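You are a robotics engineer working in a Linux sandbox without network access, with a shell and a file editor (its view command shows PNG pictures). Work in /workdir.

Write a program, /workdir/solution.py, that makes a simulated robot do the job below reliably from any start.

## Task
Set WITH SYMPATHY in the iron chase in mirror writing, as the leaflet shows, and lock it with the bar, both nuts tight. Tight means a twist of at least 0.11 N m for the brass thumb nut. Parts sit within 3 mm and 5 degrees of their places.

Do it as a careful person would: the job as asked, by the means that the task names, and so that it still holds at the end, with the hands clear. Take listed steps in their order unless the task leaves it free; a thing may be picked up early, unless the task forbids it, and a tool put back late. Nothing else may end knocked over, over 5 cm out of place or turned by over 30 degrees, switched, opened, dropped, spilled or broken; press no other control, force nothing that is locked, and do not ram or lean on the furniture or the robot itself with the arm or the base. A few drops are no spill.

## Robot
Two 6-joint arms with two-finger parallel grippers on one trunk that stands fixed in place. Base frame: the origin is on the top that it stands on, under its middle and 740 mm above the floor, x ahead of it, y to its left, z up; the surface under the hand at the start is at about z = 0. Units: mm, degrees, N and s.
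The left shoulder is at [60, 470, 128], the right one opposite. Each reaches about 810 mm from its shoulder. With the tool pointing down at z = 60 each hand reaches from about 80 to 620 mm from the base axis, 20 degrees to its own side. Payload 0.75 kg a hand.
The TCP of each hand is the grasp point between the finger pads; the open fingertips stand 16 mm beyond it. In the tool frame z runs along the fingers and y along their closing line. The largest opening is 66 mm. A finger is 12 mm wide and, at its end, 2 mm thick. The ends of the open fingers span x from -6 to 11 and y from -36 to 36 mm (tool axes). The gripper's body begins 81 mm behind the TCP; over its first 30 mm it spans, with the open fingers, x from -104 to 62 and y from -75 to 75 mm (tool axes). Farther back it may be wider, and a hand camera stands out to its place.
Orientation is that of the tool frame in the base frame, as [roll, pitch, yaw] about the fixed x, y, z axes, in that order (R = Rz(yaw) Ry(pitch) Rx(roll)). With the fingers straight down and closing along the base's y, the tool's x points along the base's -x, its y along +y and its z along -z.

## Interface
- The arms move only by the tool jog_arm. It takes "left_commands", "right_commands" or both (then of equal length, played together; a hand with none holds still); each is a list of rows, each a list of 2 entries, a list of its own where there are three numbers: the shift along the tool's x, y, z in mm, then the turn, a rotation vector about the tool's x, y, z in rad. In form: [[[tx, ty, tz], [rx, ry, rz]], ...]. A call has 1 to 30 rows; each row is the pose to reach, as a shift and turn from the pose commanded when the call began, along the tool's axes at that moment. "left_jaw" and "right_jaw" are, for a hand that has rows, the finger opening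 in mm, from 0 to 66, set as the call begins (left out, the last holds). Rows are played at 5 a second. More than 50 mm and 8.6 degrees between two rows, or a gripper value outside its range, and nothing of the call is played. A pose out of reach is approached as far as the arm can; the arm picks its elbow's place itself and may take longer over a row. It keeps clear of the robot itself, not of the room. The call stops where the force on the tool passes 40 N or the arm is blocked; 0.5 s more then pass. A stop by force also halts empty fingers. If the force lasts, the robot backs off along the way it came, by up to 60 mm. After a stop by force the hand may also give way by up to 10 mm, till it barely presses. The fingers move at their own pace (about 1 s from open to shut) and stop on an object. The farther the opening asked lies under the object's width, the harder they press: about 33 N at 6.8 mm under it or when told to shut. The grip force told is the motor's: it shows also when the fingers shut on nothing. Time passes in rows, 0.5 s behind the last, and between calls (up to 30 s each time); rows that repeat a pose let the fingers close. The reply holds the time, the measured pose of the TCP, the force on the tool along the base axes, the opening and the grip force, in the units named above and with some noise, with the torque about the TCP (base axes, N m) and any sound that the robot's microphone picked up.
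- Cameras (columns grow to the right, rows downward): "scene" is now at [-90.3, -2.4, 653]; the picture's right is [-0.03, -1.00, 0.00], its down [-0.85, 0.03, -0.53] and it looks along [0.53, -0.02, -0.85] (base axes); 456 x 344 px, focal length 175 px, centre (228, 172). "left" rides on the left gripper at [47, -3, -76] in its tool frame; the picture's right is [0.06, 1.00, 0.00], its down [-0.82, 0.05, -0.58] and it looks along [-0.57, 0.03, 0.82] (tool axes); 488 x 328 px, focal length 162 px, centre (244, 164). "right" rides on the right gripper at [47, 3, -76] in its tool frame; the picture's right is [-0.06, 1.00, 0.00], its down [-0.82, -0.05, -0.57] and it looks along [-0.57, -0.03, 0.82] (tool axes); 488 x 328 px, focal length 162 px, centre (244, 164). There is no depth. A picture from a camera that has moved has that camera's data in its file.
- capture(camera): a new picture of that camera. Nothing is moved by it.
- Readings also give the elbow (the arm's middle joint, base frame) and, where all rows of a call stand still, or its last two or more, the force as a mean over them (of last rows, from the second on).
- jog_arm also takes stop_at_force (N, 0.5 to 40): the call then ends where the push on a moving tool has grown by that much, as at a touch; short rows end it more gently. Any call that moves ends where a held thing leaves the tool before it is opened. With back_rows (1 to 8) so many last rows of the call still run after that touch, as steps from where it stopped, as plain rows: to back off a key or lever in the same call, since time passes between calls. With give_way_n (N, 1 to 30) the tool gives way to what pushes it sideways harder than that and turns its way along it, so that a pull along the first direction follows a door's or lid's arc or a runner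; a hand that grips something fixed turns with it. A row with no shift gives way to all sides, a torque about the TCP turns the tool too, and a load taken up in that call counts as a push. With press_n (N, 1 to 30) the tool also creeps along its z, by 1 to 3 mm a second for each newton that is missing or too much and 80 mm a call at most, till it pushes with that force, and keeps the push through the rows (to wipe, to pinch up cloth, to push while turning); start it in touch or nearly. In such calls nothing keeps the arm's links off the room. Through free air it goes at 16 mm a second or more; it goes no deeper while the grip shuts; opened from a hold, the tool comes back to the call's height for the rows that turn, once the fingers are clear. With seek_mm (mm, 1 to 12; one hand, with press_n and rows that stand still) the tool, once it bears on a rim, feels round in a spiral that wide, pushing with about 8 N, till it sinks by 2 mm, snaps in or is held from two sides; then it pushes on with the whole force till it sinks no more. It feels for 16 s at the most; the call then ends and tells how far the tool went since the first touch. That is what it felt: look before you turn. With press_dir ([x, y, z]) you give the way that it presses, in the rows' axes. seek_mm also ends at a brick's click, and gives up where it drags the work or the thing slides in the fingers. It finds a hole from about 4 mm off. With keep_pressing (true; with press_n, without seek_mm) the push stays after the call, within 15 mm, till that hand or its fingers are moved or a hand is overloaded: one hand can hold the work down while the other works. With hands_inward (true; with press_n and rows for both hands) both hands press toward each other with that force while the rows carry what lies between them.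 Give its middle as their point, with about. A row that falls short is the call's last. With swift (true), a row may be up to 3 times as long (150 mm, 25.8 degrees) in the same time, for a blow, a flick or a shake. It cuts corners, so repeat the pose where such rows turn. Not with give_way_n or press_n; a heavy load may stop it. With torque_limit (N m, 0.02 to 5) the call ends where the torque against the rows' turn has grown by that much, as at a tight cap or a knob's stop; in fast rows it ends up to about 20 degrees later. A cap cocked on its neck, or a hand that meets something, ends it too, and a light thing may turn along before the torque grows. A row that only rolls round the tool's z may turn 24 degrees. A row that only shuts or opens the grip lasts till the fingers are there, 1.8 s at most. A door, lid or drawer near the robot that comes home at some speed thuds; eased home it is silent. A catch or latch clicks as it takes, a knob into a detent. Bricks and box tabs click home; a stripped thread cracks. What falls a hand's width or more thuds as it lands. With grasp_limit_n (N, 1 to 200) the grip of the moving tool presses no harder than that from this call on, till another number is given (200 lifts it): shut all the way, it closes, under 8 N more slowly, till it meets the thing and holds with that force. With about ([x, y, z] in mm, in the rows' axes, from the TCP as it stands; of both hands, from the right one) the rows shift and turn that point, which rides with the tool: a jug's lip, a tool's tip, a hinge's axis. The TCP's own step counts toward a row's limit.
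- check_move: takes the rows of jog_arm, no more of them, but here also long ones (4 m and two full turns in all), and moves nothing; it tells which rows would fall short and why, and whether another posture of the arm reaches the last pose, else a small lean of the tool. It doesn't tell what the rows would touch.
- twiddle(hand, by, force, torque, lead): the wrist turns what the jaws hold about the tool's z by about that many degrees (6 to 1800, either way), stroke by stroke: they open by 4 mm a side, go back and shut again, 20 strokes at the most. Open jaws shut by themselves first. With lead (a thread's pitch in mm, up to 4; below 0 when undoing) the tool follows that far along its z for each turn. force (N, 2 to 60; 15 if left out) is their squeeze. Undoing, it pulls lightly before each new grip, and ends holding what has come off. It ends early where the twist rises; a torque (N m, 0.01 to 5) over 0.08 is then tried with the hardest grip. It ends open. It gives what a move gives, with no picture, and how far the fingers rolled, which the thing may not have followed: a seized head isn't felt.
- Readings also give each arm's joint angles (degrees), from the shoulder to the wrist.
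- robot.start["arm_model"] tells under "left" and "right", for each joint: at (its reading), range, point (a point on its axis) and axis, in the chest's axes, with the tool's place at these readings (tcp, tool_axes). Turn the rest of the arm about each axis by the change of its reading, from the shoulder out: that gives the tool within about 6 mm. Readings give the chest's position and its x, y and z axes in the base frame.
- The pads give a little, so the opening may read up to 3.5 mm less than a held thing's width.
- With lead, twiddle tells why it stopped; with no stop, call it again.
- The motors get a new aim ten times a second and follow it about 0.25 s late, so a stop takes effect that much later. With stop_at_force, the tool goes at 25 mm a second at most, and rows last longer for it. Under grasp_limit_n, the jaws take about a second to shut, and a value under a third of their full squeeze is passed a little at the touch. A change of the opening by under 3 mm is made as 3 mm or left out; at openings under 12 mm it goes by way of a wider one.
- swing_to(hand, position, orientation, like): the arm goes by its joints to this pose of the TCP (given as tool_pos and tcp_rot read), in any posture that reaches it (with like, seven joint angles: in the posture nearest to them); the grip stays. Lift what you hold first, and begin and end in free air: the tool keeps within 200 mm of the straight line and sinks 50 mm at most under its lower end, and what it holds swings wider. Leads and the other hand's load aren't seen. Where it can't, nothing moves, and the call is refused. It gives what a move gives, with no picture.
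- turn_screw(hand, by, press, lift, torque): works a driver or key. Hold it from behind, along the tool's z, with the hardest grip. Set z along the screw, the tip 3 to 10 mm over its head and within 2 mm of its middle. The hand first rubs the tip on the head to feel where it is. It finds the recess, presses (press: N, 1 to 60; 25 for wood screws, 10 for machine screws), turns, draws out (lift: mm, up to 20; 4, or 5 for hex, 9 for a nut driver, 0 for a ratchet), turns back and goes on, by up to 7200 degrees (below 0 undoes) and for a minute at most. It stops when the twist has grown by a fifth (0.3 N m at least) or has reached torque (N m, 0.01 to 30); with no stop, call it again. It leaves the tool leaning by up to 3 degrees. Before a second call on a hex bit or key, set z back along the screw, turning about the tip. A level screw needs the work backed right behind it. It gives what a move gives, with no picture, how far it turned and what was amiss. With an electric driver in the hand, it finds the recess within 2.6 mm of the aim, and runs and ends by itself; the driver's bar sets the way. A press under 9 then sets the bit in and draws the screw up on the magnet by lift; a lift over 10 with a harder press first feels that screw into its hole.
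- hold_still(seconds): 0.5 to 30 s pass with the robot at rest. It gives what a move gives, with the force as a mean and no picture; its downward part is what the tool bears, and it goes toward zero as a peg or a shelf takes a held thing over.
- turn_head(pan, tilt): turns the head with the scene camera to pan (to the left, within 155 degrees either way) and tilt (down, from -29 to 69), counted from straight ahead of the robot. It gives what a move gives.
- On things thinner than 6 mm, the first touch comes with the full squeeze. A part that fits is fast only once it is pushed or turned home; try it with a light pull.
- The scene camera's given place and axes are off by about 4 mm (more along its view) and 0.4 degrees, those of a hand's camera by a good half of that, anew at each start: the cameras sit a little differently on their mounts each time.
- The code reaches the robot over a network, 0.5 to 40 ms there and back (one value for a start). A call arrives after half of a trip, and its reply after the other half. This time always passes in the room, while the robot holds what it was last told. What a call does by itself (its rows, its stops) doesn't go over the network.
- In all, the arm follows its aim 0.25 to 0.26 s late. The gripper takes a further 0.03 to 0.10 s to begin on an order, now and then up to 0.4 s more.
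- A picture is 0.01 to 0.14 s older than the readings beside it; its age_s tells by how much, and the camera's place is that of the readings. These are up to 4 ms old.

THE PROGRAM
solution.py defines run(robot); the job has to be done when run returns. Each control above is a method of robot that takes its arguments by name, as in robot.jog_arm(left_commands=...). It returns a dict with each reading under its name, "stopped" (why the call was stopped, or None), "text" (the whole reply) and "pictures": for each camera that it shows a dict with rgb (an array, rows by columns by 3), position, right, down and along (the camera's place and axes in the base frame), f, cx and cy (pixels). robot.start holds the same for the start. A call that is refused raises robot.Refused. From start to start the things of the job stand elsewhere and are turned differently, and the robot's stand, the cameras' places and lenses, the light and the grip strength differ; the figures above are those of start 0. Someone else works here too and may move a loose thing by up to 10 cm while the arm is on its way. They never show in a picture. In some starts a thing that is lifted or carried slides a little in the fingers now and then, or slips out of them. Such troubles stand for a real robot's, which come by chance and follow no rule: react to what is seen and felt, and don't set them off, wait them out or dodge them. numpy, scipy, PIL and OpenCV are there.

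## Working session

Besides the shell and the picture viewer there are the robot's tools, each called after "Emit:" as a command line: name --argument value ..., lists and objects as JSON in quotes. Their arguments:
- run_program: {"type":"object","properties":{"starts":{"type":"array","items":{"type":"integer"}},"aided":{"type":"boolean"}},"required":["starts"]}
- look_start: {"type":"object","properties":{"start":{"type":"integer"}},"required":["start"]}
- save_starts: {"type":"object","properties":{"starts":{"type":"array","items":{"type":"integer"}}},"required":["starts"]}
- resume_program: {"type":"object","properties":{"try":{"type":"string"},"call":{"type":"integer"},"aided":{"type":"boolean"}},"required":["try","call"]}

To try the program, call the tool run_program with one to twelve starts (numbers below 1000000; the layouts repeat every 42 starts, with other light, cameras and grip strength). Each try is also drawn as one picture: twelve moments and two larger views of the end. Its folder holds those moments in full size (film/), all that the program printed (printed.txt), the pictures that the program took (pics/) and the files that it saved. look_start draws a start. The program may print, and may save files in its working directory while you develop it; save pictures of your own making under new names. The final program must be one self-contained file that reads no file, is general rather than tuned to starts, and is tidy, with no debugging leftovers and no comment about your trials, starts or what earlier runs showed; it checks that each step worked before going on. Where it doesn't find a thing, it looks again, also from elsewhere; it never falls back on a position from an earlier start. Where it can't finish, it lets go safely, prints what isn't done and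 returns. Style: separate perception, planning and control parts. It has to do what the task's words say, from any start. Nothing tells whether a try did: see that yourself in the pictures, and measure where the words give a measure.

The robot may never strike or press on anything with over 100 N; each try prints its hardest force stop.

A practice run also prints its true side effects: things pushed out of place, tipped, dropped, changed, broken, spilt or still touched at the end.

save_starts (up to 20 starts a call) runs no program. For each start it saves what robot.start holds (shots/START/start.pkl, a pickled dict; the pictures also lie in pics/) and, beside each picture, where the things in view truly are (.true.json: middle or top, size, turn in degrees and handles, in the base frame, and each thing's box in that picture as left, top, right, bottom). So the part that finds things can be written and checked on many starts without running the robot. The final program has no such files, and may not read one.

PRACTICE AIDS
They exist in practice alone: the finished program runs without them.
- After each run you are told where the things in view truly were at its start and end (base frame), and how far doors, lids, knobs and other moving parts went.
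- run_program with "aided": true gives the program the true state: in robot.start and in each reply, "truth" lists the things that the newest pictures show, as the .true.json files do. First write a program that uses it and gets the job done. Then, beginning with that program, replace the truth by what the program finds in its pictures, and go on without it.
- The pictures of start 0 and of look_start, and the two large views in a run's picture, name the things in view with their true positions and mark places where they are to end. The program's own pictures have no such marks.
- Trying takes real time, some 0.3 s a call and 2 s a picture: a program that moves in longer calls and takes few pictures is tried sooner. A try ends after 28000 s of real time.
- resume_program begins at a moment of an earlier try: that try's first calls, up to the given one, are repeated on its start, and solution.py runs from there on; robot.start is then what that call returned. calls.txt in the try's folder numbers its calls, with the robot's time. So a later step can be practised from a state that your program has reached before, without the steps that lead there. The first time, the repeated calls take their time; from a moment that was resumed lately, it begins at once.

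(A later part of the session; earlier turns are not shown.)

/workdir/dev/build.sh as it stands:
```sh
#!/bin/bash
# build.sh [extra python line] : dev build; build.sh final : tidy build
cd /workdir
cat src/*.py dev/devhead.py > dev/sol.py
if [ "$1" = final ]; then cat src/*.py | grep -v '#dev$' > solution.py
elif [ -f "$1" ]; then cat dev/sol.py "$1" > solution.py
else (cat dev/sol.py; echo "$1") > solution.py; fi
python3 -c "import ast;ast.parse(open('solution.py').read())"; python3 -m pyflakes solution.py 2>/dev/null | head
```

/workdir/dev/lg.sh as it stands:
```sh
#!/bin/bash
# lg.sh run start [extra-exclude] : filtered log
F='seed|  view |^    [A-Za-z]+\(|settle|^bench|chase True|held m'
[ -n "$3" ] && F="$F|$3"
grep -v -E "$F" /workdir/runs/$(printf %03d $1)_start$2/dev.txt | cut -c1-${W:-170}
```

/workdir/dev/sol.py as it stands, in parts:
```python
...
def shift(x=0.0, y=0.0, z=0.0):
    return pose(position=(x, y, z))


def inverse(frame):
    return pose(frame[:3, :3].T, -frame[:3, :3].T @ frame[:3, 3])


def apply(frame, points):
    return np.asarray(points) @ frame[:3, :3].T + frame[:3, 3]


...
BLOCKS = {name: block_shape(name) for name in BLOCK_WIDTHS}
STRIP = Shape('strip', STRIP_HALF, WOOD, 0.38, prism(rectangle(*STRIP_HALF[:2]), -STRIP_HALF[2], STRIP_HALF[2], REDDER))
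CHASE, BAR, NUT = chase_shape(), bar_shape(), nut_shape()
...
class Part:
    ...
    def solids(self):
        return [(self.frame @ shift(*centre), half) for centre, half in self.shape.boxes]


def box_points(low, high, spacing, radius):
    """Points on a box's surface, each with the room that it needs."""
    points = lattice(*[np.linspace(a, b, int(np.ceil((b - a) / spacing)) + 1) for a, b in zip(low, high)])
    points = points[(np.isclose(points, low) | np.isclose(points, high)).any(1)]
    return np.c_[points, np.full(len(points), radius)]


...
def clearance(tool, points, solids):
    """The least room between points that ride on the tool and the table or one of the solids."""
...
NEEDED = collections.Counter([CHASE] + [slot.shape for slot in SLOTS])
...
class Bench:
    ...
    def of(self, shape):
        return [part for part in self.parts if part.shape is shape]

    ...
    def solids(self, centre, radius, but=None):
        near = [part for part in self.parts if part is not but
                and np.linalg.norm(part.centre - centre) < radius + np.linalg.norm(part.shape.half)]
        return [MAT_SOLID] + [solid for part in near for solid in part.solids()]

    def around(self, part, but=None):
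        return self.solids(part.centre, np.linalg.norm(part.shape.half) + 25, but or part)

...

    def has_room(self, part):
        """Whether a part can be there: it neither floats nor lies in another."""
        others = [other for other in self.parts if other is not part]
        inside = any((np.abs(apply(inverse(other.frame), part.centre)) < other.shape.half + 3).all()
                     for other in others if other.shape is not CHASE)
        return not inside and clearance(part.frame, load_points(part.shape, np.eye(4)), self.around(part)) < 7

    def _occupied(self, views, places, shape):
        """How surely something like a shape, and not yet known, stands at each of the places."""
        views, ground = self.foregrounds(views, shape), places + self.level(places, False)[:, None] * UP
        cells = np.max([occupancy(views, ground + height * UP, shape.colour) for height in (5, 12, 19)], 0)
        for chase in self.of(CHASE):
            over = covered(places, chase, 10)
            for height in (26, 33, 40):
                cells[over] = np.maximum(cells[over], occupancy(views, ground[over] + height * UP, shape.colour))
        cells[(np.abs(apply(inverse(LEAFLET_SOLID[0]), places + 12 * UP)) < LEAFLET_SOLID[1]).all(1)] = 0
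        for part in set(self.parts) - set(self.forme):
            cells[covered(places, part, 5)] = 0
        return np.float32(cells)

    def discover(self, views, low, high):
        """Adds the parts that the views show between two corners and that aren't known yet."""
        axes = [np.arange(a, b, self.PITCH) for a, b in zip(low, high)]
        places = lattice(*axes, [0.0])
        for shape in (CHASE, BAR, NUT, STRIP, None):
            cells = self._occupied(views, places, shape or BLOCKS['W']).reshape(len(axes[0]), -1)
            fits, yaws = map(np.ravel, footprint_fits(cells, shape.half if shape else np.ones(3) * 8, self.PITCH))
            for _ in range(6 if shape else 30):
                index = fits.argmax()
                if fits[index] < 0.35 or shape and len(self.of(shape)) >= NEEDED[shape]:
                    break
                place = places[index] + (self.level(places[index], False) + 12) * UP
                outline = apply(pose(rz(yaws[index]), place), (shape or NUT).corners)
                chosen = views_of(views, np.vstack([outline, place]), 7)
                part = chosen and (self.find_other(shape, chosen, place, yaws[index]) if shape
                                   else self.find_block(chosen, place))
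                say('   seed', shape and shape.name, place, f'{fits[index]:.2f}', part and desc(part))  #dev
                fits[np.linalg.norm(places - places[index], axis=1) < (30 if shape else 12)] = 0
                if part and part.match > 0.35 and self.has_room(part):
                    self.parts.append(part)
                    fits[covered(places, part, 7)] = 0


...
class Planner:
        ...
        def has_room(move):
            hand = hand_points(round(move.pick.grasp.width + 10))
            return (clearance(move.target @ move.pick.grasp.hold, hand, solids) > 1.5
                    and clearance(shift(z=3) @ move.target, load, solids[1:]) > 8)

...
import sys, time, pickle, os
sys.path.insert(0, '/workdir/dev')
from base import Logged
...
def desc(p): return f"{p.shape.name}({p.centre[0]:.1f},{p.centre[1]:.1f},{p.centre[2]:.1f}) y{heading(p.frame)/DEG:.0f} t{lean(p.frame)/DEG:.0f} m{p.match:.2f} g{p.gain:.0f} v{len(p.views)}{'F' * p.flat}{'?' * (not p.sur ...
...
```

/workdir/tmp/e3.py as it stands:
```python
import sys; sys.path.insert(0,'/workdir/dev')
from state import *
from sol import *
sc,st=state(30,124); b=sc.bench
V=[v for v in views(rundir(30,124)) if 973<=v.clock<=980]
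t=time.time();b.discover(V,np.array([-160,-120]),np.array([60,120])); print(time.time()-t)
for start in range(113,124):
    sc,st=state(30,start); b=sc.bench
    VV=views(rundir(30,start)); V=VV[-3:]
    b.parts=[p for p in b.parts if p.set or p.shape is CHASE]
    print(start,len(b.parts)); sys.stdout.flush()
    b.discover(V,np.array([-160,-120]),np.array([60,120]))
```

```bash
cd /workdir; cat > tmp/p3.py <<'E'
import sys; sys.path.insert(0,'/workdir/dev'); from ed import *
cut('40','    def has_room(self','    def _occupied','''    def has_room(self, part):
        """Whether a part can be there: it neither floats nor lies in another."""
        loose = set(self.parts) - {part, *self.forme}
        if any((np.abs(apply(inverse(other.frame), part.centre)) < other.shape.half + 3).all() for other in loose):
            return False
        skin = np.vstack([box_points(centre - half, centre + half, 5, 0) for centre, half in part.shape.boxes])
        cores = [(frame, half - 3.5) for other in self.forme for frame, half in other.solids()]
        return clearance(part.frame, skin, self.around(part)) < 7 and clearance(shift(z=9) @ part.frame, skin, [
            (shift(z=9) @ frame, half) for frame, half in cores]) > 0

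    def lacks(self, shape):
        """Whether a part of a shape is still to be found; None stands for any block."""
        if shape:
            return len(self.of(shape)) < NEEDED[shape]
        return any(sum(part.sure or part.set for part in self.of(block)) < NEEDED[block] for block in BLOCKS.values())

''')
sub('40','''        for shape in (CHASE, BAR, NUT, STRIP, None):
''','''        for shape in filter(self.lacks, (CHASE, BAR, NUT, STRIP, None)):
''')
sub('40',"or shape and len(self.of(shape)) >= NEEDED[shape]:","or not self.lacks(shape):")
sub('40',"part and desc(part))  #dev\n                fits[np","part and desc(part), part and self.has_room(part))  #dev\n                fits[np")
E
python3 tmp/p3.py; dev/build.sh; sed -i 's/b.parts=\[p for p in b.parts if p.set or p.shape is CHASE\]/b.parts=[p for p in b.parts if p.set or p.shape is CHASE]; b.lacks=lambda s:s is None or s is NUT and len(b.of(NUT))<2/' tmp/e3.py;  DEVLOG=/dev/stdout python3 -u tmp/e3.py | grep -v False | grep seed; (cd dev; python3 e_disc.py > ../tmp/new.txt; cp sol.py ../tmp/sol_new.py; cp ../tmp/sol_old.py sol.py; python3 e_disc.py > ../tmp/old.txt; cp ../tmp/sol_new.py sol.py); cut -c1-330 tmp/old.txt; echo; cut -c1-330 tmp/new.txt
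```

```text
   seed nut [-76.  48.  23.] 0.55 nut(-74.7,45.7,42.7) y-81 t63 m0.73 g71 v4 True
   seed nut [-96.  52.  23.] 0.65 nut(-91.2,54.8,41.8) y-10 t2 m0.79 g53 v2 True
   seed nut [-96.  56.  23.] 0.79 nut(-90.5,54.5,42.7) y-6 t0 m0.85 g91 v3 True
   seed nut [-92.  60.  23.] 0.78 nut(-89.8,54.7,43.4) y0 t1 m0.81 g57 v3 True
   seed nut [-96.  60.  23.] 0.75 nut(-90.6,56.1,41.9) y0 t1 m0.85 g69 v3 True
   seed nut [-92.  60.  23.] 0.77 nut(-90.3,55.5,42.1) y-1 t1 m0.86 g66 v3 True
   seed None [-28.   8.  23.] 0.58 I(-20.9,7.9,49.4) y3 t152 m0.38 g-2 v3? True
   seed nut [-96.  60.  23.] 0.77 nut(-89.9,55.6,41.6) y-7 t1 m0.83 g75 v3 True
   seed None [-28. -52.  23.] 0.35 I(-30.2,-42.0,47.7) y-150 t176 m0.34 g-6 v3? True
   seed nut [-96.  60.  23.] 0.88 nut(-90.0,54.6,41.9) y2 t1 m0.80 g45 v2 True
   seed nut [-100.   64.   23.] 0.92 nut(-90.1,54.7,42.7) y4 t1 m0.86 g78 v3 True
   seed None [-28.  64.  23.] 0.60 S(-27.4,51.0,44.0) y-1 t154 m0.38 g-2 v3? True
   seed nut [-116.   32.   23.] 0.54 nut(-114.2,32.3,41.0) y3 t3 m0.52 g26 v3? True
   seed nut [-104.   60.   23.] 0.89 nut(-90.1,55.6,42.4) y-2 t1 m0.88 g76 v2 True
   seed nut [-96.  60.  23.] 0.85 nut(-89.5,54.2,42.2) y3 t2 m0.88 g55 v3 True
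0 5.2s 21 min m 0.45 | extra: bar(71.9,0.1,18.5) y-0 t0 m0.86 g197 v7F; nut(29.8,135.1,21.5) y-1 t0 m0.86 g127 v7F; nut(-1.9,-148.7,21.5) y2 t0 m0.79 g117 v7F; strip(82.8,-346.9,17.4) y11 t0 m0.89 g160 v7F; I(-85.0,337.7,43.6) y-179 t97 m0.45 g5 v5?
3 5.7s 20 min m 0.64 | extra: bar(72.0,-0.0,18.5) y0 t0 m0.85 g188 v7F; nut(105.8,-205.8,21.5) y-3 t0 m0.87 g135 v7F; nut(9.1,224.2,21.5) y-1 t0 m0.86 g122 v7F; strip(37.1,-398.6,17.4) y173 t0 m0.76 g97 v5F
7 8.3s 21 min m 0.43 | extra: bar(71.9,0.1,18.5) y0 t0 m0.85 g204 v6F; nut(76.9,-125.9,21.5) y-5 t0 m0.90 g98 v4F; nut(19.1,170.0,21.5) y1 t0 m0.85 g91 v7F; strip(44.8,-290.0,17.4) y-0 t0 m0.89 g182 v7F; I(-136.6,295.4,28.5) y146 t143 m0.43 g3 v4?
      H[-168. -128.   11.] y25.0 t90 -> A(-168.0,-128.2,9.9) y147 t180 m0.84 g102 v6?
      P[-130. -429.   10.] y104.0 t90 -> A(-129.7,-429.0,7.9) y104 t178 m0.73 g41 v3?
9 5.6s 20 min m 0.78 | extra: bar(72.7,-24.8,18.5) y165 t0 m0.90 g222 v7F; nut(-134.8,200.2,21.5) y-3 t0 m0.86 g120 v7F; nut(-47.9,-129.8,21.5) y-1 t0 m0.81 g99 v5F; strip(127.8,-310.8,17.4) y68 t0 m0.94 g207 v7F
13 6.9s 20 min m 0.64 | extra: bar(72.0,0.0,18.5) y0 t0 m0.78 g154 v7F; nut(115.7,-98.8,21.5) y3 t0 m0.82 g86 v5F; nut(-37.9,235.0,21.5) y2 t0 m0.88 g114 v7F; strip(7.1,-304.7,17.4) y83 t0 m0.87 g191 v7F
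      P[ -89. -431.   10.] y102.0 t90 -> H(-89.2,-430.2,7.3) y-63 t179 m0.75 g45 v3?
      H[-164.   67.   11.] y24.0 t90 -> A(-164.0,66.5,11.5) y177 t180 m0.79 g48 v5F?
19 4.8s 20 min m 0.41 | extra: bar(126.9,-166.4,18.5) y5 t0 m0.41 g8 v7F?; nut(110.8,64.0,21.5) y-3 t0 m0.85 g57 v4F; nut(53.8,20.4,21.5) y10 t0 m0.90 g106 v5F; strip(44.9,-289.9,17.4) y0 t0 m0.90 g188 v7F
25 4.8s 20 min m 0.50 | extra: bar(72.1,-0.1,18.5) y0 t0 m0.74 g135 v7F; nut(-35.8,163.9,21.5) y-2 t0 m0.79 g85 v7F; nut(127.7,-131.8,21.5) y-4 t0 m0.84 g98 v6F; strip(-41.2,-403.9,6.4) y163 t0 m0.50 g26 v6F?
36 5.3s 21 min m 0.35 | extra: bar(72.0,0.1,18.5) y0 t0 m0.79 g158 v7F; nut(59.9,124.2,21.5) y-2 t0 m0.88 g134 v6F; nut(21.0,-198.9,21.5) y9 t0 m0.86 g118 v7F; strip(94.9,-294.8,17.4) y10 t0 m0.83 g169 v7F; butterfly(-173.4,-371.3,11.5) y99 t180 m0.70 g13 v1F?; I(-63.4,466.5,6.8) y-98 t23 m0.35 g-10 v6?
      H[-169.   23.   11.] y-32.0 t90 -> A(-170.7,24.9,10.0) y148 t87 m0.81 g47 v3?
      S[-158.  213.    9.] y32.0 t90 -> Y(-157.7,212.4,6.9) y101 t90 m0.65 g69 v6?
      MISSED P[-176. -360.   12.] y96.0 t0
37 5.5s 20 min m 0.74 | extra: bar(71.9,0.1,18.5) y-0 t0 m0.83 g185 v7F; nut(23.2,-167.0,21.5) y1 t0 m0.85 g142 v7F; nut(4.1,237.0,21.5) y7 t0 m0.86 g103 v7F; strip(61.0,-358.8,17.4) y13 t0 m0.91 g118 v6F
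38 5.2s 20 min m 0.57 | extra: bar(108.9,-50.7,18.5) y18 t0 m0.74 g123 v5F; nut(98.8,75.9,21.5) y10 t0 m0.82 g63 v6F; nut(-17.8,265.0,21.5) y-5 t0 m0.85 g91 v7F; strip(110.7,-306.8,17.4) y105 t0 m0.90 g161 v7F
      W[-131.  286.   23.] y114.0 t0 -> A(-129.6,283.2,22.5) y115 t0 m0.57 g19 v3F?
      A[-114.  429.   12.] y124.0 t90 -> M(-113.7,428.9,9.0) y170 t88 m0.80 g38 v3?
41 5.6s 21 min m 0.37 | extra: bar(72.1,0.0,18.5) y0 t0 m0.78 g153 v7F; nut(93.7,204.9,21.5) y-4 t0 m0.84 g124 v7F; nut(-34.9,-207.9,21.5) y1 t0 m0.84 g99 v7F; strip(106.8,-230.7,17.4) y172 t0 m0.85 g221 v7F; I(-61.1,465.1,6.2) y84 t22 m0.37 g-6 v7?
      S[-166.   64.   15.] y107.0 t90 -> A(-165.8,66.4,14.9) y-164 t90 m0.57 g33 v6F?
      P[-170. -130.   10.] y-164.0 t90 -> H(-169.0,-129.8,8.2) y19 t178 m0.71 g58 v5?
      A[-47. 428.  12.] y42.0 t90 -> M(-46.3,429.0,10.4) y82 t84 m0.64 g63 v7?
Traceback (most recent call last):
  File "/workdir/dev/e_disc.py", line 21, in <module>
    B.discover(V,(-225,-480),(205,480))
    ~~~~~~~~~~^^^^^^^^^^^^^^^^^^^^^^^^^
  File "/workdir/dev/sol.py", line 1123, in discover
    else self.find_block(chosen, place))
         ~~~~~~~~~~~~~~~^^^^^^^^^^^^^^^
  File "/workdir/dev/sol.py", line 1048, in find_block
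    silhouettes = Silhouettes(self.foregrounds(views, BLOCKS['W']), self.WORTH[WOOD], place, [
  File "/workdir/dev/sol.py", line 819, in __init__
    area, taken = np.float32(worth)[view.labels], np.any([view.outline(part) for part in known], 0)
                                                          ~~~~~~~~~~~~^^^^^^
  File "/workdir/dev/sol.py", line 428, in outline
    return cv2.fillConvexPoly(np.zeros_like(self.labels), hull, 1) > 0
           ~~~~~~~~~~~~~~~~~~^^^^^^^^^^^^^^^^^^^^^^^^^^^^^^^^^^^^^
cv2.error: OpenCV(4.12.0) :-1: error: (-5:Bad argument) in function 'fillConvexPoly'
> Overload resolution failed:
>  - Layout of the output array img is incompatible with cv::Mat
>  - Expected Ptr<cv::UMat> for argument 'img'
```

```bash
cd /workdir; W=140 dev/lg.sh 30 114 'turn |back |shut |home ' | awk '/^HOME 10/{f=1} f' | head -120
```

```text
HOME 10 P [-3.01  0.35  0.   -0.   -0.    0.12] t 513.7 cpu 25
move 11 A(-121.8,369.2,22.5) y172 t0 m0.91 g233 v7F left cost 0.9 open 44 tilt 10 roll 0 direct
    pick 0.28753858743590677 A(-121.8,369.1,22.5) y171 t0 m0.93 g44 v0?
    read True A(-121.8,369.2,22.5) y171 t0 m0.92 g277 v8F
    at t 523.0 [ 0.4 -0.5  0.2 -0.4 -0.3  0.2] F [0.6, -0.5, 1.3] o 43.7 0.1
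    bring[-4.   4.4  1.5] t 533.6 [ 0.1 -0.7  0.5 -0.   0.2 -0.2] F [0.1, -0.5, 2.3] o 28.9 32.8
    bring[1.2 3.4 1.2] t 534.9 [-1.8 -0.4  0.1 -0.   0.2 -0.4] F [-1.9, 2.7, 0.8] o 28.9 33.5
    bring[ 1.2 -2.2  1.5] t 536.0 [-2.   1.4 -0.8  0.5  0.3 -0.1] F [-4.1, 9.3, 0.7] o 28.9 33.1
    rest A(-49.1,11.4,28.8) y-90 t0 m0.90 g36 v1F [ 0.2  0.8 -0.   0.   0.  -0.3]
HOME 11 A [-0.78  0.24  0.    0.    0.   -0.31] t 540.6 cpu 25
move 12 T(-43.9,175.0,22.5) y-86 t0 m0.91 g115 v4F left cost 0.5 open 44 tilt 0 roll 0 direct
    pick 0.2173951923056992 T(-43.9,175.2,22.5) y-86 t0 m0.94 g44 v0?
    read True T(-43.9,175.1,22.5) y-86 t0 m0.93 g160 v5F
    at t 547.3 [ 0.9 -0.7  0.3 -0.1 -0.1 -0. ] F [0.0, 0.3, 2.7] o 43.7 0.0
trouble the left arm was stopped: stopped in row 5 (left hand): the held thing left the tool; the commanded pose is now the measured one
search T [-47.85  41.62  92.97]
study T(1.1,163.7,25.9) y168 t90 m0.79 g43 v4F?
   -> T(0.5,161.5,25.9) y168 t90 m0.74 g140 v7F? T(0.5,161.5,25.9) y168 t90 m0.75 g140 v7F?
TROUBLE the left arm was stopped: stopped in row 5 (left hand): the held thing left the tool; the commanded pose is now the measured one
mend []
move 12 T(0.5,161.5,25.9) y168 t90 m0.75 g140 v7F? left cost 5.7 open 33 tilt 40 roll 0 [-46.   200.    24.91]
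    pick 0.31377068782871426 T(0.6,161.3,25.9) y169 t90 m0.83 g36 v0?
    at t 604.6 [ 0.3 -0.1 -0.1 -0.2 -0.2  0.1] F [4.0, -6.4, -1.8] o 32.9 0.0
    down t 614.8 [ 1.6  0.3  1.1  0.  -0.4 -0.1] F [1.1, 0.5, 2.5] o 17.8 33.0
    rest T(-42.9,201.4,22.5) y120 t0 m0.94 g42 v1F? [3.06 1.4  0.   0.   0.   0.21]
    read True T(-42.9,201.4,22.5) y120 t0 m0.94 g42 v1F
move 12 T(-42.9,201.4,22.5) y120 t0 m0.94 g42 v1F left cost 0.5 open 44 tilt 0 roll 0 direct
    pick 0.26366529792263754 T(-42.7,201.5,22.5) y120 t0 m0.94 g44 v0?
    read True T(-42.8,201.5,22.5) y120 t0 m0.95 g85 v2F
    at t 626.9 [-0.4 -0.6  1.1 -0.1  0.1 -0.1] F [1.7, -0.3, 2.1] o 43.7 0.0
    bring[-4.   4.5  1.5] t 638.2 [ 0.4 -0.9  0.3 -0.1  0.2 -0.1] F [-0.3, -0.1, 2.7] o 28.9 33.0
    bring[1.2 3.5 1.2] t 639.4 [-2.2 -1.4 -0.8 -0.   0.2 -0.2] F [-4.6, 4.3, 0.0] o 28.9 33.1
    bring[ 1.2 -2.2  1.5] t 640.6 [-2.   1.6 -1.1  0.4  0.3 -0.2] F [-5.2, 7.3, 0.8] o 28.9 33.1
    rest T(-49.2,32.3,28.8) y-91 t0 m0.86 g32 v1F [ 0.01  0.82 -0.   -0.   -0.   -0.61]
HOME 12 T [-0.92  0.38  0.   -0.   -0.   -0.61] t 645.1 cpu 30
move 13 H(-175.0,-345.0,11.5) y83 t0 m0.74 g198 v7F right cost 2.4 open 44 tilt 20 roll 0 direct
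    pick 0.5399839457685353 H(-175.3,-344.7,11.5) y82 t0 m0.71 g27 v0?
    read True H(-175.0,-344.9,11.5) y82 t0 m0.73 g221 v8F
    at t 658.5 [ 1.4 -0.4 -1.3  0.  -0.  -0.5] F [0.9, 0.4, 2.6] o 44.0 0.1
    bring[-4.   4.5  1.5] t 678.9 [-0.2  0.1 -0.7 -0.4  0.3  0.2] F [0.9, 1.2, 1.3] o 28.9 33.5
    bring[1.2 3.5 1.2] t 680.2 [-3.   0.5 -1.6  0.1  0.5  0.2] F [1.5, 3.8, 1.8] o 28.9 33.3
    bring[ 1.2 -2.2  1.5] t 681.4 [-3.2  2.5 -1.2  0.3  0.2  0.7] F [2.9, 8.2, -1.5] o 28.9 33.0
    rest H(-52.6,60.5,28.8) y-90 t0 m0.74 g30 v1F [-2.17  7.69  0.   -0.   -0.   -0.43]
move 13 H(-52.6,60.5,28.8) y-90 t0 m0.74 g30 v1F left cost 2.6 open 36 tilt 0 roll 0 direct
    pick 0.5326357812625896 H(-52.9,60.2,28.8) y-91 t0 m0.77 g38 v0?
    read True H(-52.7,60.3,28.8) y-91 t0 m0.75 g66 v2F
    at t 694.3 [ 1.1 -1.1  0.6  0.2 -0.1 -0.1] F [0.0, -0.6, 2.2] o 35.9 0.2
trouble the left arm was stopped: stopped in row 8 (left hand): the force on the tool changed by as much as was asked; the commanded pose no
    down t 714.7 [ 0.2 -1.   2.1 -0.2  0.1 -0.1] F [-1.2, -0.2, 6.6] o 28.9 33.7
    rest H(-45.9,198.9,22.5) y179 t0 m0.78 g39 v1F [ 0.08 -1.11  0.    0.   -0.   -0.54]
TROUBLE the left arm was stopped: stopped in row 8 (left hand): the force on the tool changed by as much as was asked; the commanded pose no
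mend [12]
study T(-49.6,32.3,28.8) y-91 t0 m0.86 g32 v1F
   -> T(-48.9,40.2,28.8) y-90 t0 m0.66 g88 v4F W(-48.9,34.6,28.8) y-0 t0 m0.40 g2 v4F?
move 12 T(-48.9,40.2,28.8) y-90 t0 m0.66 g88 v4F left cost 2.0 open 44 tilt 0 roll 0 direct
    pick 0.5915997166805701 T(-49.3,40.1,28.8) y-91 t0 m0.86 g39 v0?
    read True T(-49.0,40.1,28.8) y-90 t0 m0.69 g121 v5F
    at t 757.6 [ 0.1 -0.1 -0.5 -0.1  0.1  0.1] F [0.7, 0.2, 1.1] o 43.7 0.0
    bring[-4.   4.2  1.5] t 766.5 [-0.6  1.  -1.2  0.1  0.   0.1] F [-0.4, 1.6, 1.2] o 28.9 32.8
    bring[1.2 3.2 1.2] t 767.6 [-1.3 -0.7 -0.1  0.3  0.2  0. ] F [-2.9, 5.3, -0.1] o 28.9 33.4
    bring[ 1.2 -2.2  1.5] t 768.7 [-1.3  1.4 -1.   0.6  0.3  0. ] F [-3.3, 8.7, 0.9] o 28.9 32.9
    rest T(-49.2,32.4,28.8) y-90 t0 m0.79 g33 v1F [-0.44  1.18  0.    0.   -0.   -0.18]
mend []
HOME 12 T [-1.08  0.57  0.    0.   -0.   -0.25] t 782.1 cpu 36
move 13 H(-45.9,198.9,22.5) y179 t0 m0.78 g39 v1F left cost 0.5 open 44 tilt 0 roll 0 direct
    pick 0.6615105963285629 H(-46.5,198.9,22.5) y180 t0 m0.82 g43 v0?
    read True H(-46.1,198.9,22.5) y180 t0 m0.78 g75 v2F
    at t 793.4 [ 0.2 -1.2  0.1 -0.1  0.   0.3] F [0.0, 0.7, 1.2] o 43.7 0.1
    bring[-4.   4.6  1.5] t 805.6 [ 1.4 -0.   0.8  0.  -0.   0.2] F [0.6, -0.8, 1.8] o 28.9 33.0
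    bring[1.2 3.6 1.2] t 806.6 [-1.3  0.2 -0.5  0.1  0.2 -0. ] F [-3.4, 5.8, 1.0] o 28.9 33.6
    bring[ 1.2 -2.2  1.5] t 807.8 [-1.4  1.  -1.3  0.2  0.3  0.1] F [-4.6, 7.4, 0.2] o 28.9 32.4
    rest H(-49.0,52.7,28.8) y-90 t0 m0.76 g37 v1F [-0.56  1.45  0.   -0.    0.   -0.11]
HOME 13 H [-0.87  0.31  0.   -0.    0.   -0.12] t 812.3 cpu 36
move 14 Y(-158.2,-122.6,16.7) y-75 t24 m0.81 g101 v4 right cost 4.5 open 35 tilt 6 roll 0 [ -69.   -175.     24.91]
    pick 0.6172941687568204 Y(-158.4,-122.7,16.5) y-74 t25 m0.87 g35 v0?
    at t 822.1 [ 1.8  0.9  1.4  0.4  0.1 -0.1] F [0.7, 0.7, 1.6] o 34.8 0.1
    down t 839.4 [ 0.3  2.1  0.6 -0.2  0.2  0. ] F [-0.2, -0.2, 0.7] o 19.7 33.2
    rest Y(-69.1,-172.8,22.5) y-90 t0 m0.93 g38 v1F [-0.09  2.17  0.   -0.    0.    0.41]
move 14 Y(-69.1,-172.8,22.5) y-90 t0 m0.93 g38 v1F right cost 1.6 open 44 tilt 10 roll 0 direct
    pick 0.13702331380360583 Y(-69.1,-172.9,22.5) y-89 t0 m0.88 g36 v0?
    read True Y(-69.1,-172.9,22.5) y-90 t0 m0.92 g73 v2F
    at t 849.4 [-0.8  0.3 -0.7  0.  -0.1 -0.1] F [0.0, 0.4, 0.8] o 43.7 0.0
    bring[-2.5  3.3 16. ] t 859.3 [ 1.4 -0.   0.8  0.1  0.   0. ] F [-0.1, 0.5, 1.5] o 28.9 32.7
    bring[-2.5 -2.  15.5] t 860.9 [ 0.4  1.4 -0.5 -0.2  0.1  0.1] F [3.8, 9.5, -0.5] o 28.9 32.7
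    close -0.7 t 862.4 [0.8 1.5 6.  0.3 0.  0.1] F [1.9, 6.2, 1.0] o 28.9 32.6
    bring[-2.5  0.3 26. ] t 864.1 [ 0.8  0.5 -1.1 -0.1  0.2 -0.1] F [0.3, 0.5, -2.2] o 28.9 33.5
    bring[-2.5  3.3 16. ] t 866.2 [ 1.4  1.   1.5 -0.   0.  -0.2] F [0.6, -0.3, 1.3] o 28.9 33.5
    bring[-2.5 -2.  15.5] t 867.8 [ 0.1  1.5 -1.7 -0.3  0.3  0.1] F [3.7, 9.7, -1.2] o 28.9 33.2
    close -0.6 t 869.0 [0.7 1.7 3.  0.1 0.1 0. ] F [2.6, 6.0, 0.0] o 28.9 33.1
    bring[-2.5  0.4 26. ] t 870.7 [ 0.6 -0.5 -1.6 -0.1  0.3 -0.1] F [0.9, 0.4, -3.1] o 28.9 33.0
    bring[-2.5  3.3 16. ] t 872.9 [ 1.2 -2.5 -1.2 -0.7  0.3  0.1] F [-1.9, -4.6, -0.1] o 28.9 32.6
    bring[-2.5 -2.  15.5] t 874.3 [ 0.9  1.4 -0.6 -0.5  0.2  0. ] F [3.9, 7.9, -0.6] o 28.9 32.8
    close -0.8 t 875.6 [ 1.6  1.5  5.5  0.  -0.  -0.1] F [2.6, 5.8, -0.5] o 28.9 33.3
    bring[-2.5  0.2 26. ] t 877.5 [ 1.2 -0.2 -2.  -0.2  0.1  0. ] F [0.6, 0.6, -3.3] o 28.9 33.4
    bring[-2.5  3.3 16. ] t 879.5 [ 1.1  0.1 -1.  -0.3  0.2 -0.2] F [0.5, -0.7, 0.5] o 28.9 32.6
    bring[-2.5 -2.  15.5] t 881.1 [ 1.   1.2 -0.7 -0.2  0.2 -0.1] F [3.5, 7.4, -0.6] o 28.9 32.8
    close -0.8 t 882.4 [ 1.3  1.5  1.1 -0.   0.1 -0.2] F [2.6, 7.8, -0.3] o 28.9 32.6
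    bring[-2.5 -0.2  1.5] t 884.1 [ 1.8  0.8  1.1  0.1  0.1 -0. ] F [0.7, 1.0, 1.0] o 28.9 32.9
    bring[ 1.2 -0.2  1.5] t 885.1 [-1.6  0.8  0.1 -0.  -0.   0.2] F [-2.9, -3.0, 1.1] o 28.9 33.0
    rest Y(-48.7,75.8,28.8) y-90 t0 m0.77 g28 v1F [-0.12  0.57  0.    0.    0.    0.25]
HOME 14 Y [0.03 2.11 0.   0.   0.   0.01] t 889.7 cpu 38
move 15 strip(102.0,254.0,17.4) y78 t0 m0.94 g261 v7F left cost 1.2 open 28 tilt 0 roll 0 direct
    pick 0.3886939389846325 strip(101.7,254.0,17.4) y78 t0 m0.90 g28 v0?
    at t 900.7 [ 1.   0.7  0.1  0.1  0.1 -0.1] F [0.4, -0.6, 2.0] o 27.8 0.1
    bring[-4.7  3.5 13.5] t 915.8 [-0.1  1.6  0.2  0.1  0.1 -0.2] F [0.1, 0.5, 2.7] o 12.7 32.4
    bring[-4.7 -2.3 13.5] t 917.0 [ 1.2  1.7  0.2  0.1  0.1 -0.2] F [-3.4, 7.2, 1.6] o 12.7 32.6
    bring[-7.7 -1.   3. ] t 918.5 [ 3.8  0.5  9.9 -0.5 -0.5  0.2] F [1.6, 0.3, 7.7] o 12.7 33.0
trouble the strip met something on its way
    down t 930.2 [ 1.2 -0.   1.2  0.1 -0.2  0. ] F [-0.3, -0.4, 2.8] o 12.7 32.9
    rest strip(-44.8,201.4,17.4) y120 t0 m0.93 g30 v1F [ 1.21  1.39 -0.   -0.   -0.   -0.02]
TROUBLE the strip met something on its way
mend []
move 15 strip(-44.8,201.4,17.4) y120 t0 m0.93 g30 v1F left cost 1.0 open 28 tilt 0 roll 0 direct
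    pick 0.4127287689868465 strip(-45.0,201.1,17.4) y120 t0 m0.93 g30 v0?
    at t 955.0 [ 0.4  0.5  0.6 -0.   0.   0.1] F [-0.7, 0.6, 0.8] o 27.5 0.0
    bring[-4.7  3.5 13.5] t 964.6 [ 1.   0.5  0.1  0.3 -0.   0.1] F [0.0, 1.8, 3.7] o 12.7 33.2
    bring[-4.7 -2.3 13.5] t 965.8 [ 0.6  0.7  0.5  0.3 -0.   0.1] F [-3.5, 7.8, 0.3] o 12.7 32.6
    bring[-7.7 -1.   3. ] t 967.5 [ 3.8 -0.8 10.1 -0.7 -0.4  0.2] F [2.6, -3.9, 6.3] o 12.7 32.6
trouble the strip met something on its way
    down t 977.6 [ 0.9 -1.3  1.5 -0.1  0.1  0. ] F [0.1, -0.4, 0.9] o 12.7 32.9
```

```bash
cd /workdir; sed -i 's/cv2.fillConvexPoly(np.zeros_like(self.labels), hull, 1)/cv2.fillConvexPoly(np.zeros(self.labels.shape, np.uint8), hull, 1)/' src/30*; dev/build.sh; (cd dev; python3 e_disc.py > ../tmp/new.txt); sed -E 's/(bar|nut|strip)\([^)]*\) y-?[0-9]+ t0 m(0.[789][0-9]) g[0-9]+ v[0-9]F;?/\1\2/g' tmp/new.txt | cut -c1-250; for s in 113 114 115 116 117 118 119 120 121 122 123 124; do echo -n "$s: "; grep ' dip ' runs/030_start$s/dev.txt | awk '{gsub(/[][,]/," "); if($3==7||($3==14&&p==14))printf "%s/%s(%s %s %s r%s|%s %s) ",$2,$3,$6,$7,$8,$9,$14,$15; p=$3} END{print ""}'; done
```

```text
0 5.8s 20 min m 0.67 | extra: bar0.87 nut0.86 nut0.78 strip0.89
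3 5.6s 20 min m 0.64 | extra: bar0.84 nut0.87 nut0.86 strip0.76
7 8.8s 21 min m 0.62 | extra: bar0.85 nut0.90 nut0.85 strip0.89 W(-135.8,295.9,30.2) y84 t47 m0.62 g17 v4?
      H[-168. -128.   11.] y25.0 t90 -> A(-168.0,-128.2,9.9) y-33 t180 m0.84 g102 v6?
      P[-130. -429.   10.] y104.0 t90 -> A(-129.7,-429.0,7.9) y104 t178 m0.74 g43 v3?
9 6.1s 20 min m 0.78 | extra: bar0.90 nut0.86 nut0.79 strip0.94
13 7.2s 20 min m 0.64 | extra: bar0.78 nut0.82 nut0.87 strip0.87
      P[ -89. -431.   10.] y102.0 t90 -> H(-89.2,-430.2,7.3) y117 t179 m0.75 g44 v3?
      H[-164.   67.   11.] y24.0 t90 -> A(-164.0,66.5,11.5) y177 t180 m0.80 g48 v5F?
19 7.2s 20 min m 0.54 | extra: bar(123.8,-167.9,23.1) y4 t46 m0.54 g63 v7?; nut0.86 nut0.90 strip0.90
25 5.9s 20 min m 0.68 | extra: bar0.74 nut0.80 nut0.83 strip(-41.9,-404.7,17.0) y163 t8 m0.85 g126 v6
36 7.0s 20 min m 0.64 | extra: bar0.79 nut0.89 nut0.86 strip0.83 butterfly(-173.4,-371.3,11.5) y99 t180 m0.70 g13 v1F?
      H[-169.   23.   11.] y-32.0 t90 -> H(-170.6,24.7,10.9) y-25 t90 m0.76 g42 v3F?
      S[-158.  213.    9.] y32.0 t90 -> Y(-157.7,212.4,7.0) y98 t89 m0.64 g68 v6?
      MISSED P[-176. -360.   12.] y96.0 t0
37 5.1s 20 min m 0.74 | extra: bar0.84 nut0.86 nut0.86 strip0.91
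38 6.3s 20 min m 0.65 | extra: bar0.74 nut0.79 nut0.85 strip0.91
      W[-131.  286.   23.] y114.0 t0 -> A(-129.5,283.2,22.5) y-66 t0 m0.65 g26 v3F?
      P[-161. -183.   10.] y-1.0 t90 -> H(-160.7,-182.6,8.5) y179 t178 m0.74 g76 v5?
      A[-114.  429.   12.] y124.0 t90 -> M(-113.7,428.9,9.0) y-11 t88 m0.80 g38 v3?
41 7.1s 20 min m 0.57 | extra: bar0.77 nut0.84 nut0.85 strip0.85
      S[-166.   64.   15.] y107.0 t90 -> H(-165.7,66.3,14.9) y-164 t90 m0.57 g32 v6F?
      P[-170. -130.   10.] y-164.0 t90 -> H(-169.0,-129.8,8.2) y19 t179 m0.71 g58 v5?
      A[-47. 428.  12.] y42.0 t90 -> M(-46.3,429.0,10.5) y82 t84 m0.63 g62 v7?
113: 1/14(-0. 1.7 -0. r-0.1|6.9 -2.4) 1/7(-0.9 1. 1.9 r0.5|-3.3 -1.2) 
114: 1/14(0.4 1.8 2.8 r-0.2|9.9 1.1) 1/7(0.5 0.8 7.6 r-0.1|2.0 6.4) -1/14(-0.9 -2.9 1.7 r-0.5|-8.3 -2.3) -1/7(-1.1 -2. 4.8 r-1.|1.9 -0.8) 1/14(0.1 1.7 0.6 r-0.1|9.8 0.5) 1/7(0.5 0.5 4.1 r0.1|2.7 4.2) -1/14(-0.5 -3.1 0.9 r-0.6|-11.6 -4.5) -1/7(-1.3 -2.7 3.1 r-0.9|2.8 -1.4) 1/14(0.3 2.2 -1.8 r0.9|11.4 -0.3) 1/7(0.2 1.6 -1.6 r0.6|-5.6 0.3) 
115: 1/14(-0.5 2.4 0.2 r0.4|10.3 -0.9) 1/7(-1.2 1.8 1.4 r0.5|-3.0 -0.5) 
116: 1/14(1. 2.3 -1.8 r0.3|6.5 -1.2) 1/7(1. 1.8 -3.1 r0.5|-4.4 -2.4) 
117: 1/14(0.7 2.7 -1.9 r0.3|7.8 -1.1) 1/7(0.2 1.6 -0.2 r0.3|-2.8 -0.3) 
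118: 1/14(-1.5 2.7 -1.4 r-0.1|10.2 -3.6) 1/7(-1.5 1.6 1. r0.4|-2.7 -1.4) 
119: 1/14(0.4 3.1 0.5 r0.4|10.6 3.6) 1/7(0.3 2.3 4.3 r0.1|4.1 6.9) -1/14(0.2 -2.3 -0.2 r-0.|-5.3 -2.2) -1/7(0.1 -1.4 0.8 r-0.3|2.9 -2.0) 
120: 1/14(-0.1 3.3 -1.3 r0.4|11.2 -5.7) 1/7(-0.1 2.1 1.3 r0.7|-1.8 -1.2) 
121: 1/14(-0.5 2. 1.1 r0.1|6.6 -1.8) 1/7(-0.9 0.9 1.8 r0.6|-1.8 0.3) 
122: 1/14(0.2 2.5 0.9 r0.1|9.4 2.4) 1/7(0.2 2.1 2. r0.3|8.8 9.3) 
123: 1/14(-0.4 1.7 1.6 r0.2|8.0 1.5) 1/7(-0.4 0.6 7.5 r-0.5|2.9 8.6) -1/14(-1. -3.6 0.9 r-0.6|-8.7 -4.1) -1/7(-0.7 -2.7 2. r-0.8|1.1 -0.5) 
124: 1/14(1.4 2.6 2.1 r0.4|7.7 3.8) 1/7(1.2 1.4 7.6 r-0.3|4.0 11.2) -1/14(-0.2 -2.4 0.6 r-0.5|-7.4 -2.6) -1/7(-0.4 -1.9 2.1 r-0.3|1.8 -1.3) 
```

```bash
cd /workdir; W=150; export W; dev/lg.sh 30 116 'turn |back |shut |home |read ' | grep -B13 -A2 '^trouble the butterfly'; echo ====; dev/lg.sh 30 118 'turn |back |shut |home |read ' | grep -B12 -A14 '^TROUBLE the strip does'; echo ====;  dev/lg.sh 30 122 'turn |back |shut |home |read ' | grep -B9 -A9 '^TROUBLE the strip does'
```

```text
    at t 181.8 [ 0.6 -0.7  0.8 -0.  -0.2  0. ] F [0.6, -0.2, 1.7] o 43.8 0.1
    bring[-4.   4.2  1.5] t 193.2 [1.2 0.4 0.  0.1 0.1 0.1] F [0.9, 0.0, 0.9] o 28.8 32.8
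    bring[1.2 3.2 1.2] t 194.2 [-0.5 -0.2 -0.1 -0.1 -0.  -0. ] F [-3.6, 4.5, 0.7] o 28.8 32.5
    bring[ 1.2 -2.2  1.5] t 195.4 [-0.2  1.5 -1.   0.3  0.2  0. ] F [-4.4, 6.6, 0.1] o 28.8 33.0
    rest H(-5.5,29.5,28.8) y-90 t0 m0.77 g38 v1F [-1.35  0.82 -0.   -0.   -0.   -0.  ]
HOME 4 H [-0.46  0.25 -0.   -0.   -0.   -0.01] t 200.2 cpu 16
move 5 butterfly(-159.2,-64.1,17.8) y-51 t15 m0.82 g265 v7 right cost 4.6 open 44 tilt 23 roll 0 direct
    pick 1.105965365613322 butterfly(-159.6,-63.9,17.9) y-51 t15 m0.83 g39 v0?
    at t 210.0 [ 0.3  0.2  0.4 -0.2  0.2  0.1] F [-1.0, -2.8, 1.3] o 43.8 0.1
    bring[-2.5  3.3 16. ] t 219.2 [-1.5  0.4 -1.1  0.1 -0.2  0.1] F [0.3, 0.7, 0.8] o 28.8 33.3
    bring[-2.5 -2.  15.5] t 220.8 [-1.1  1.3 -3.2 -0.2  0.3  0.2] F [4.7, 7.9, -1.1] o 28.8 33.3
    close -0.8 t 222.4 [-0.6  1.4  2.9  0.2 -0.   0.2] F [0.7, 1.2, 1.3] o 28.8 33.0
    bring[-2.5  0.2 26. ] t 224.6 [-1.7 -0.4 -5.8  0.1  0.3  0.1] F [0.0, 0.5, -2.5] o 28.8 33.2
trouble the butterfly met something on its way
    down t 233.6 [ 0.2 -0.4  0.8  0.2 -0.   0. ] F [0.9, 0.0, 0.9] o 28.8 33.5
    rest butterfly(-47.0,-198.0,22.5) y-58 t0 m0.92 g47 v1F [-0.96  2.05  0.    0.   -0.    1.86]
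====
    pick 0.654155008280773 strip(79.4,-358.0,17.4) y121 t0 m0.75 g20 v0?
    at t 285.9 [ 0.4 -0.2  1.  -0.  -0.3 -0.1] F [0.7, -0.1, 1.4] o 27.8 0.0
    bring[-15.    3.5  13.5] t 297.2 [ 0.7 -0.2  0.8 -0.3  0.   0.2] F [0.4, 0.4, 1.4] o 12.8 33.0
    bring[-15.   -2.3  13.5] t 298.7 [-0.8  0.8 -0.6 -0.1  0.   0.4] F [3.9, 6.7, -0.3] o 12.8 33.6
    bring[-15  -1   3] t 300.4 [-0.6 -0.3  1.9  0.3 -0.2 -0.1] F [-2.9, -4.1, 0.1] o 12.8 33.2
    rest strip(-42.8,-0.2,23.7) y0 t0 m0.81 g23 v1F [-0.37  0.89 -0.    0.    0.    0.03]
    rest strip(-42.3,-0.5,23.7) y-0 t0 m0.80 g35 v1F [ 0.49 -0.32  0.   -0.   -0.   -0.13]
    push t 309.7 [-22.4   0.3   1.3   0.1  -0.    0.1] F [1.3, 0.3, 2.1] o 55.8 0.0
    push t 311.7 [-1.2  3.3  2.4  0.2 -0.1  0.9] F [-4.4, -6.1, 3.1] o 55.8 0.0
    push t 313.1 [-3.9  0.4 -0.5 -0.1  0.2  0.3] F [3.4, 5.7, -0.7] o 55.8 0.1
    rest strip(-28.1,0.5,23.7) y1 t0 m0.68 g24 v1F [-1.29  0.3   0.   -0.    0.    0.9 ]
    rest strip(-28.0,6.0,23.1) y-1 t5 m0.73 g17 v1 [ 0.16  5.52 -0.58 -4.19 -3.33 -1.73]
TROUBLE the strip does not lie flat in the chase
study strip(-28.0,6.0,23.1) y-1 t5 m0.73 g17 v1
     stances 40 32
   -> strip(-28.3,3.1,23.7) y1 t0 m0.63 g39 v4F strip(-28.2,0.4,23.7) y1 t0 m0.64 g40 v4F
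TROUBLE no way was found to grip a part
    rest strip(-28.3,1.0,23.7) y1 t0 m0.70 g16 v1F [-0.11  0.61  0.   -0.    0.   -0.08]
    push t 333.0 [-9.4  0.2 -0.2  0.   0.2  0. ] F [-0.2, 0.7, 1.7] o 55.9 0.2
    push t 334.4 [-0.4 -1.5  0.3  0.3  0.3 -0.1] F [-4.3, 6.7, 0.7] o 56.1 0.1
    push t 335.7 [-4.9  0.8 -2.3  0.2  0.1 -0.2] F [3.2, -7.3, -0.6] o 55.9 0.1
    rest strip(-27.0,0.9,23.7) y-0 t0 m0.76 g30 v1F [-0.29  0.63 -0.   -0.   -0.    0.  ]
HOME 6 strip [-0.38  0.55 -0.   -0.   -0.    0.01] t 338.4 cpu 22
move 7 S(-113.9,132.1,22.5) y173 t0 m0.77 g146 v7F left cost 2.6 open 44 tilt 20 roll 0 direct
    pick 0.19327723268829894 S(-113.8,132.2,22.5) y173 t0 m0.78 g31 v0?
    at t 342.9 [ 0.4 -0.   0.7 -0.1  0.1 -0.2] F [-0.5, 0.5, 1.7] o 43.9 0.0
    bring[-4.   4.   1.5] t 353.8 [ 0.4  1.3  2.   0.3 -0.   0.1] F [-0.9, 2.9, 4.1] o 28.8 33.1
====
mend [15]
study strip(-70.7,-0.2,23.7) y-0 t0 m0.66 g20 v1F
     stances -7 -7
   -> strip(-69.9,-1.3,24.7) y-0 t13 m0.80 g53 v4 strip(-53.9,2.8,23.7) y9 t0 m0.25 g-7 v4F?
mend []
    rest strip(-71.2,-1.9,23.7) y-0 t0 m0.54 g8 v1F? [-1.35 -0.66 -0.95  0.15 12.49  0.11]
study strip(-71.2,-1.9,23.7) y-0 t0 m0.54 g8 v1F?
     stances 1 1
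   -> strip(-70.9,0.0,23.7) y-0 t0 m0.71 g36 v4F strip(-48.6,1.5,23.7) y-2 t0 m0.43 g1 v4F?
TROUBLE the strip does not lie flat in the chase
    rest strip(-69.1,-1.4,23.6) y-0 t15 m0.86 g15 v1 [  1.81  -1.4   -0.08  -0.51 -14.86   0.  ]
TROUBLE the strip does not lie flat in the chase
study strip(-69.1,-1.4,23.6) y-0 t15 m0.86 g15 v1
     stances -1 -1
   -> strip(-70.6,-1.0,22.8) y-0 t12 m0.71 g34 v4 strip(-53.6,7.2,25.7) y7 t6 m0.34 g-1 v4?
TROUBLE no way was found to grip a part
    rest strip(-71.0,0.2,23.7) y-0 t0 m0.69 g12 v1F [-0.39  1.25  0.9   0.44 11.79 -0.02]
    push t 965.2 [-7.  -0.2  0.2 -0.2 -0.  -0.2] F [-0.1, -0.2, 1.7] o 55.7 0.2
    push t 966.6 [-1.3 -0.7  0.5  0.1  0.6 -0.3] F [-6.7, 6.1, 3.4] o 56.2 0.7
    push t 967.9 [-3.8 -0.8  0.3 -0.2  0.2 -0.4] F [2.8, -3.9, -0.5] o 55.7 0.0
    rest strip(-70.4,-0.1,23.7) y0 t0 m0.70 g26 v1F [ 0.1  -0.13  0.   -0.   -0.07 -0.12]
```

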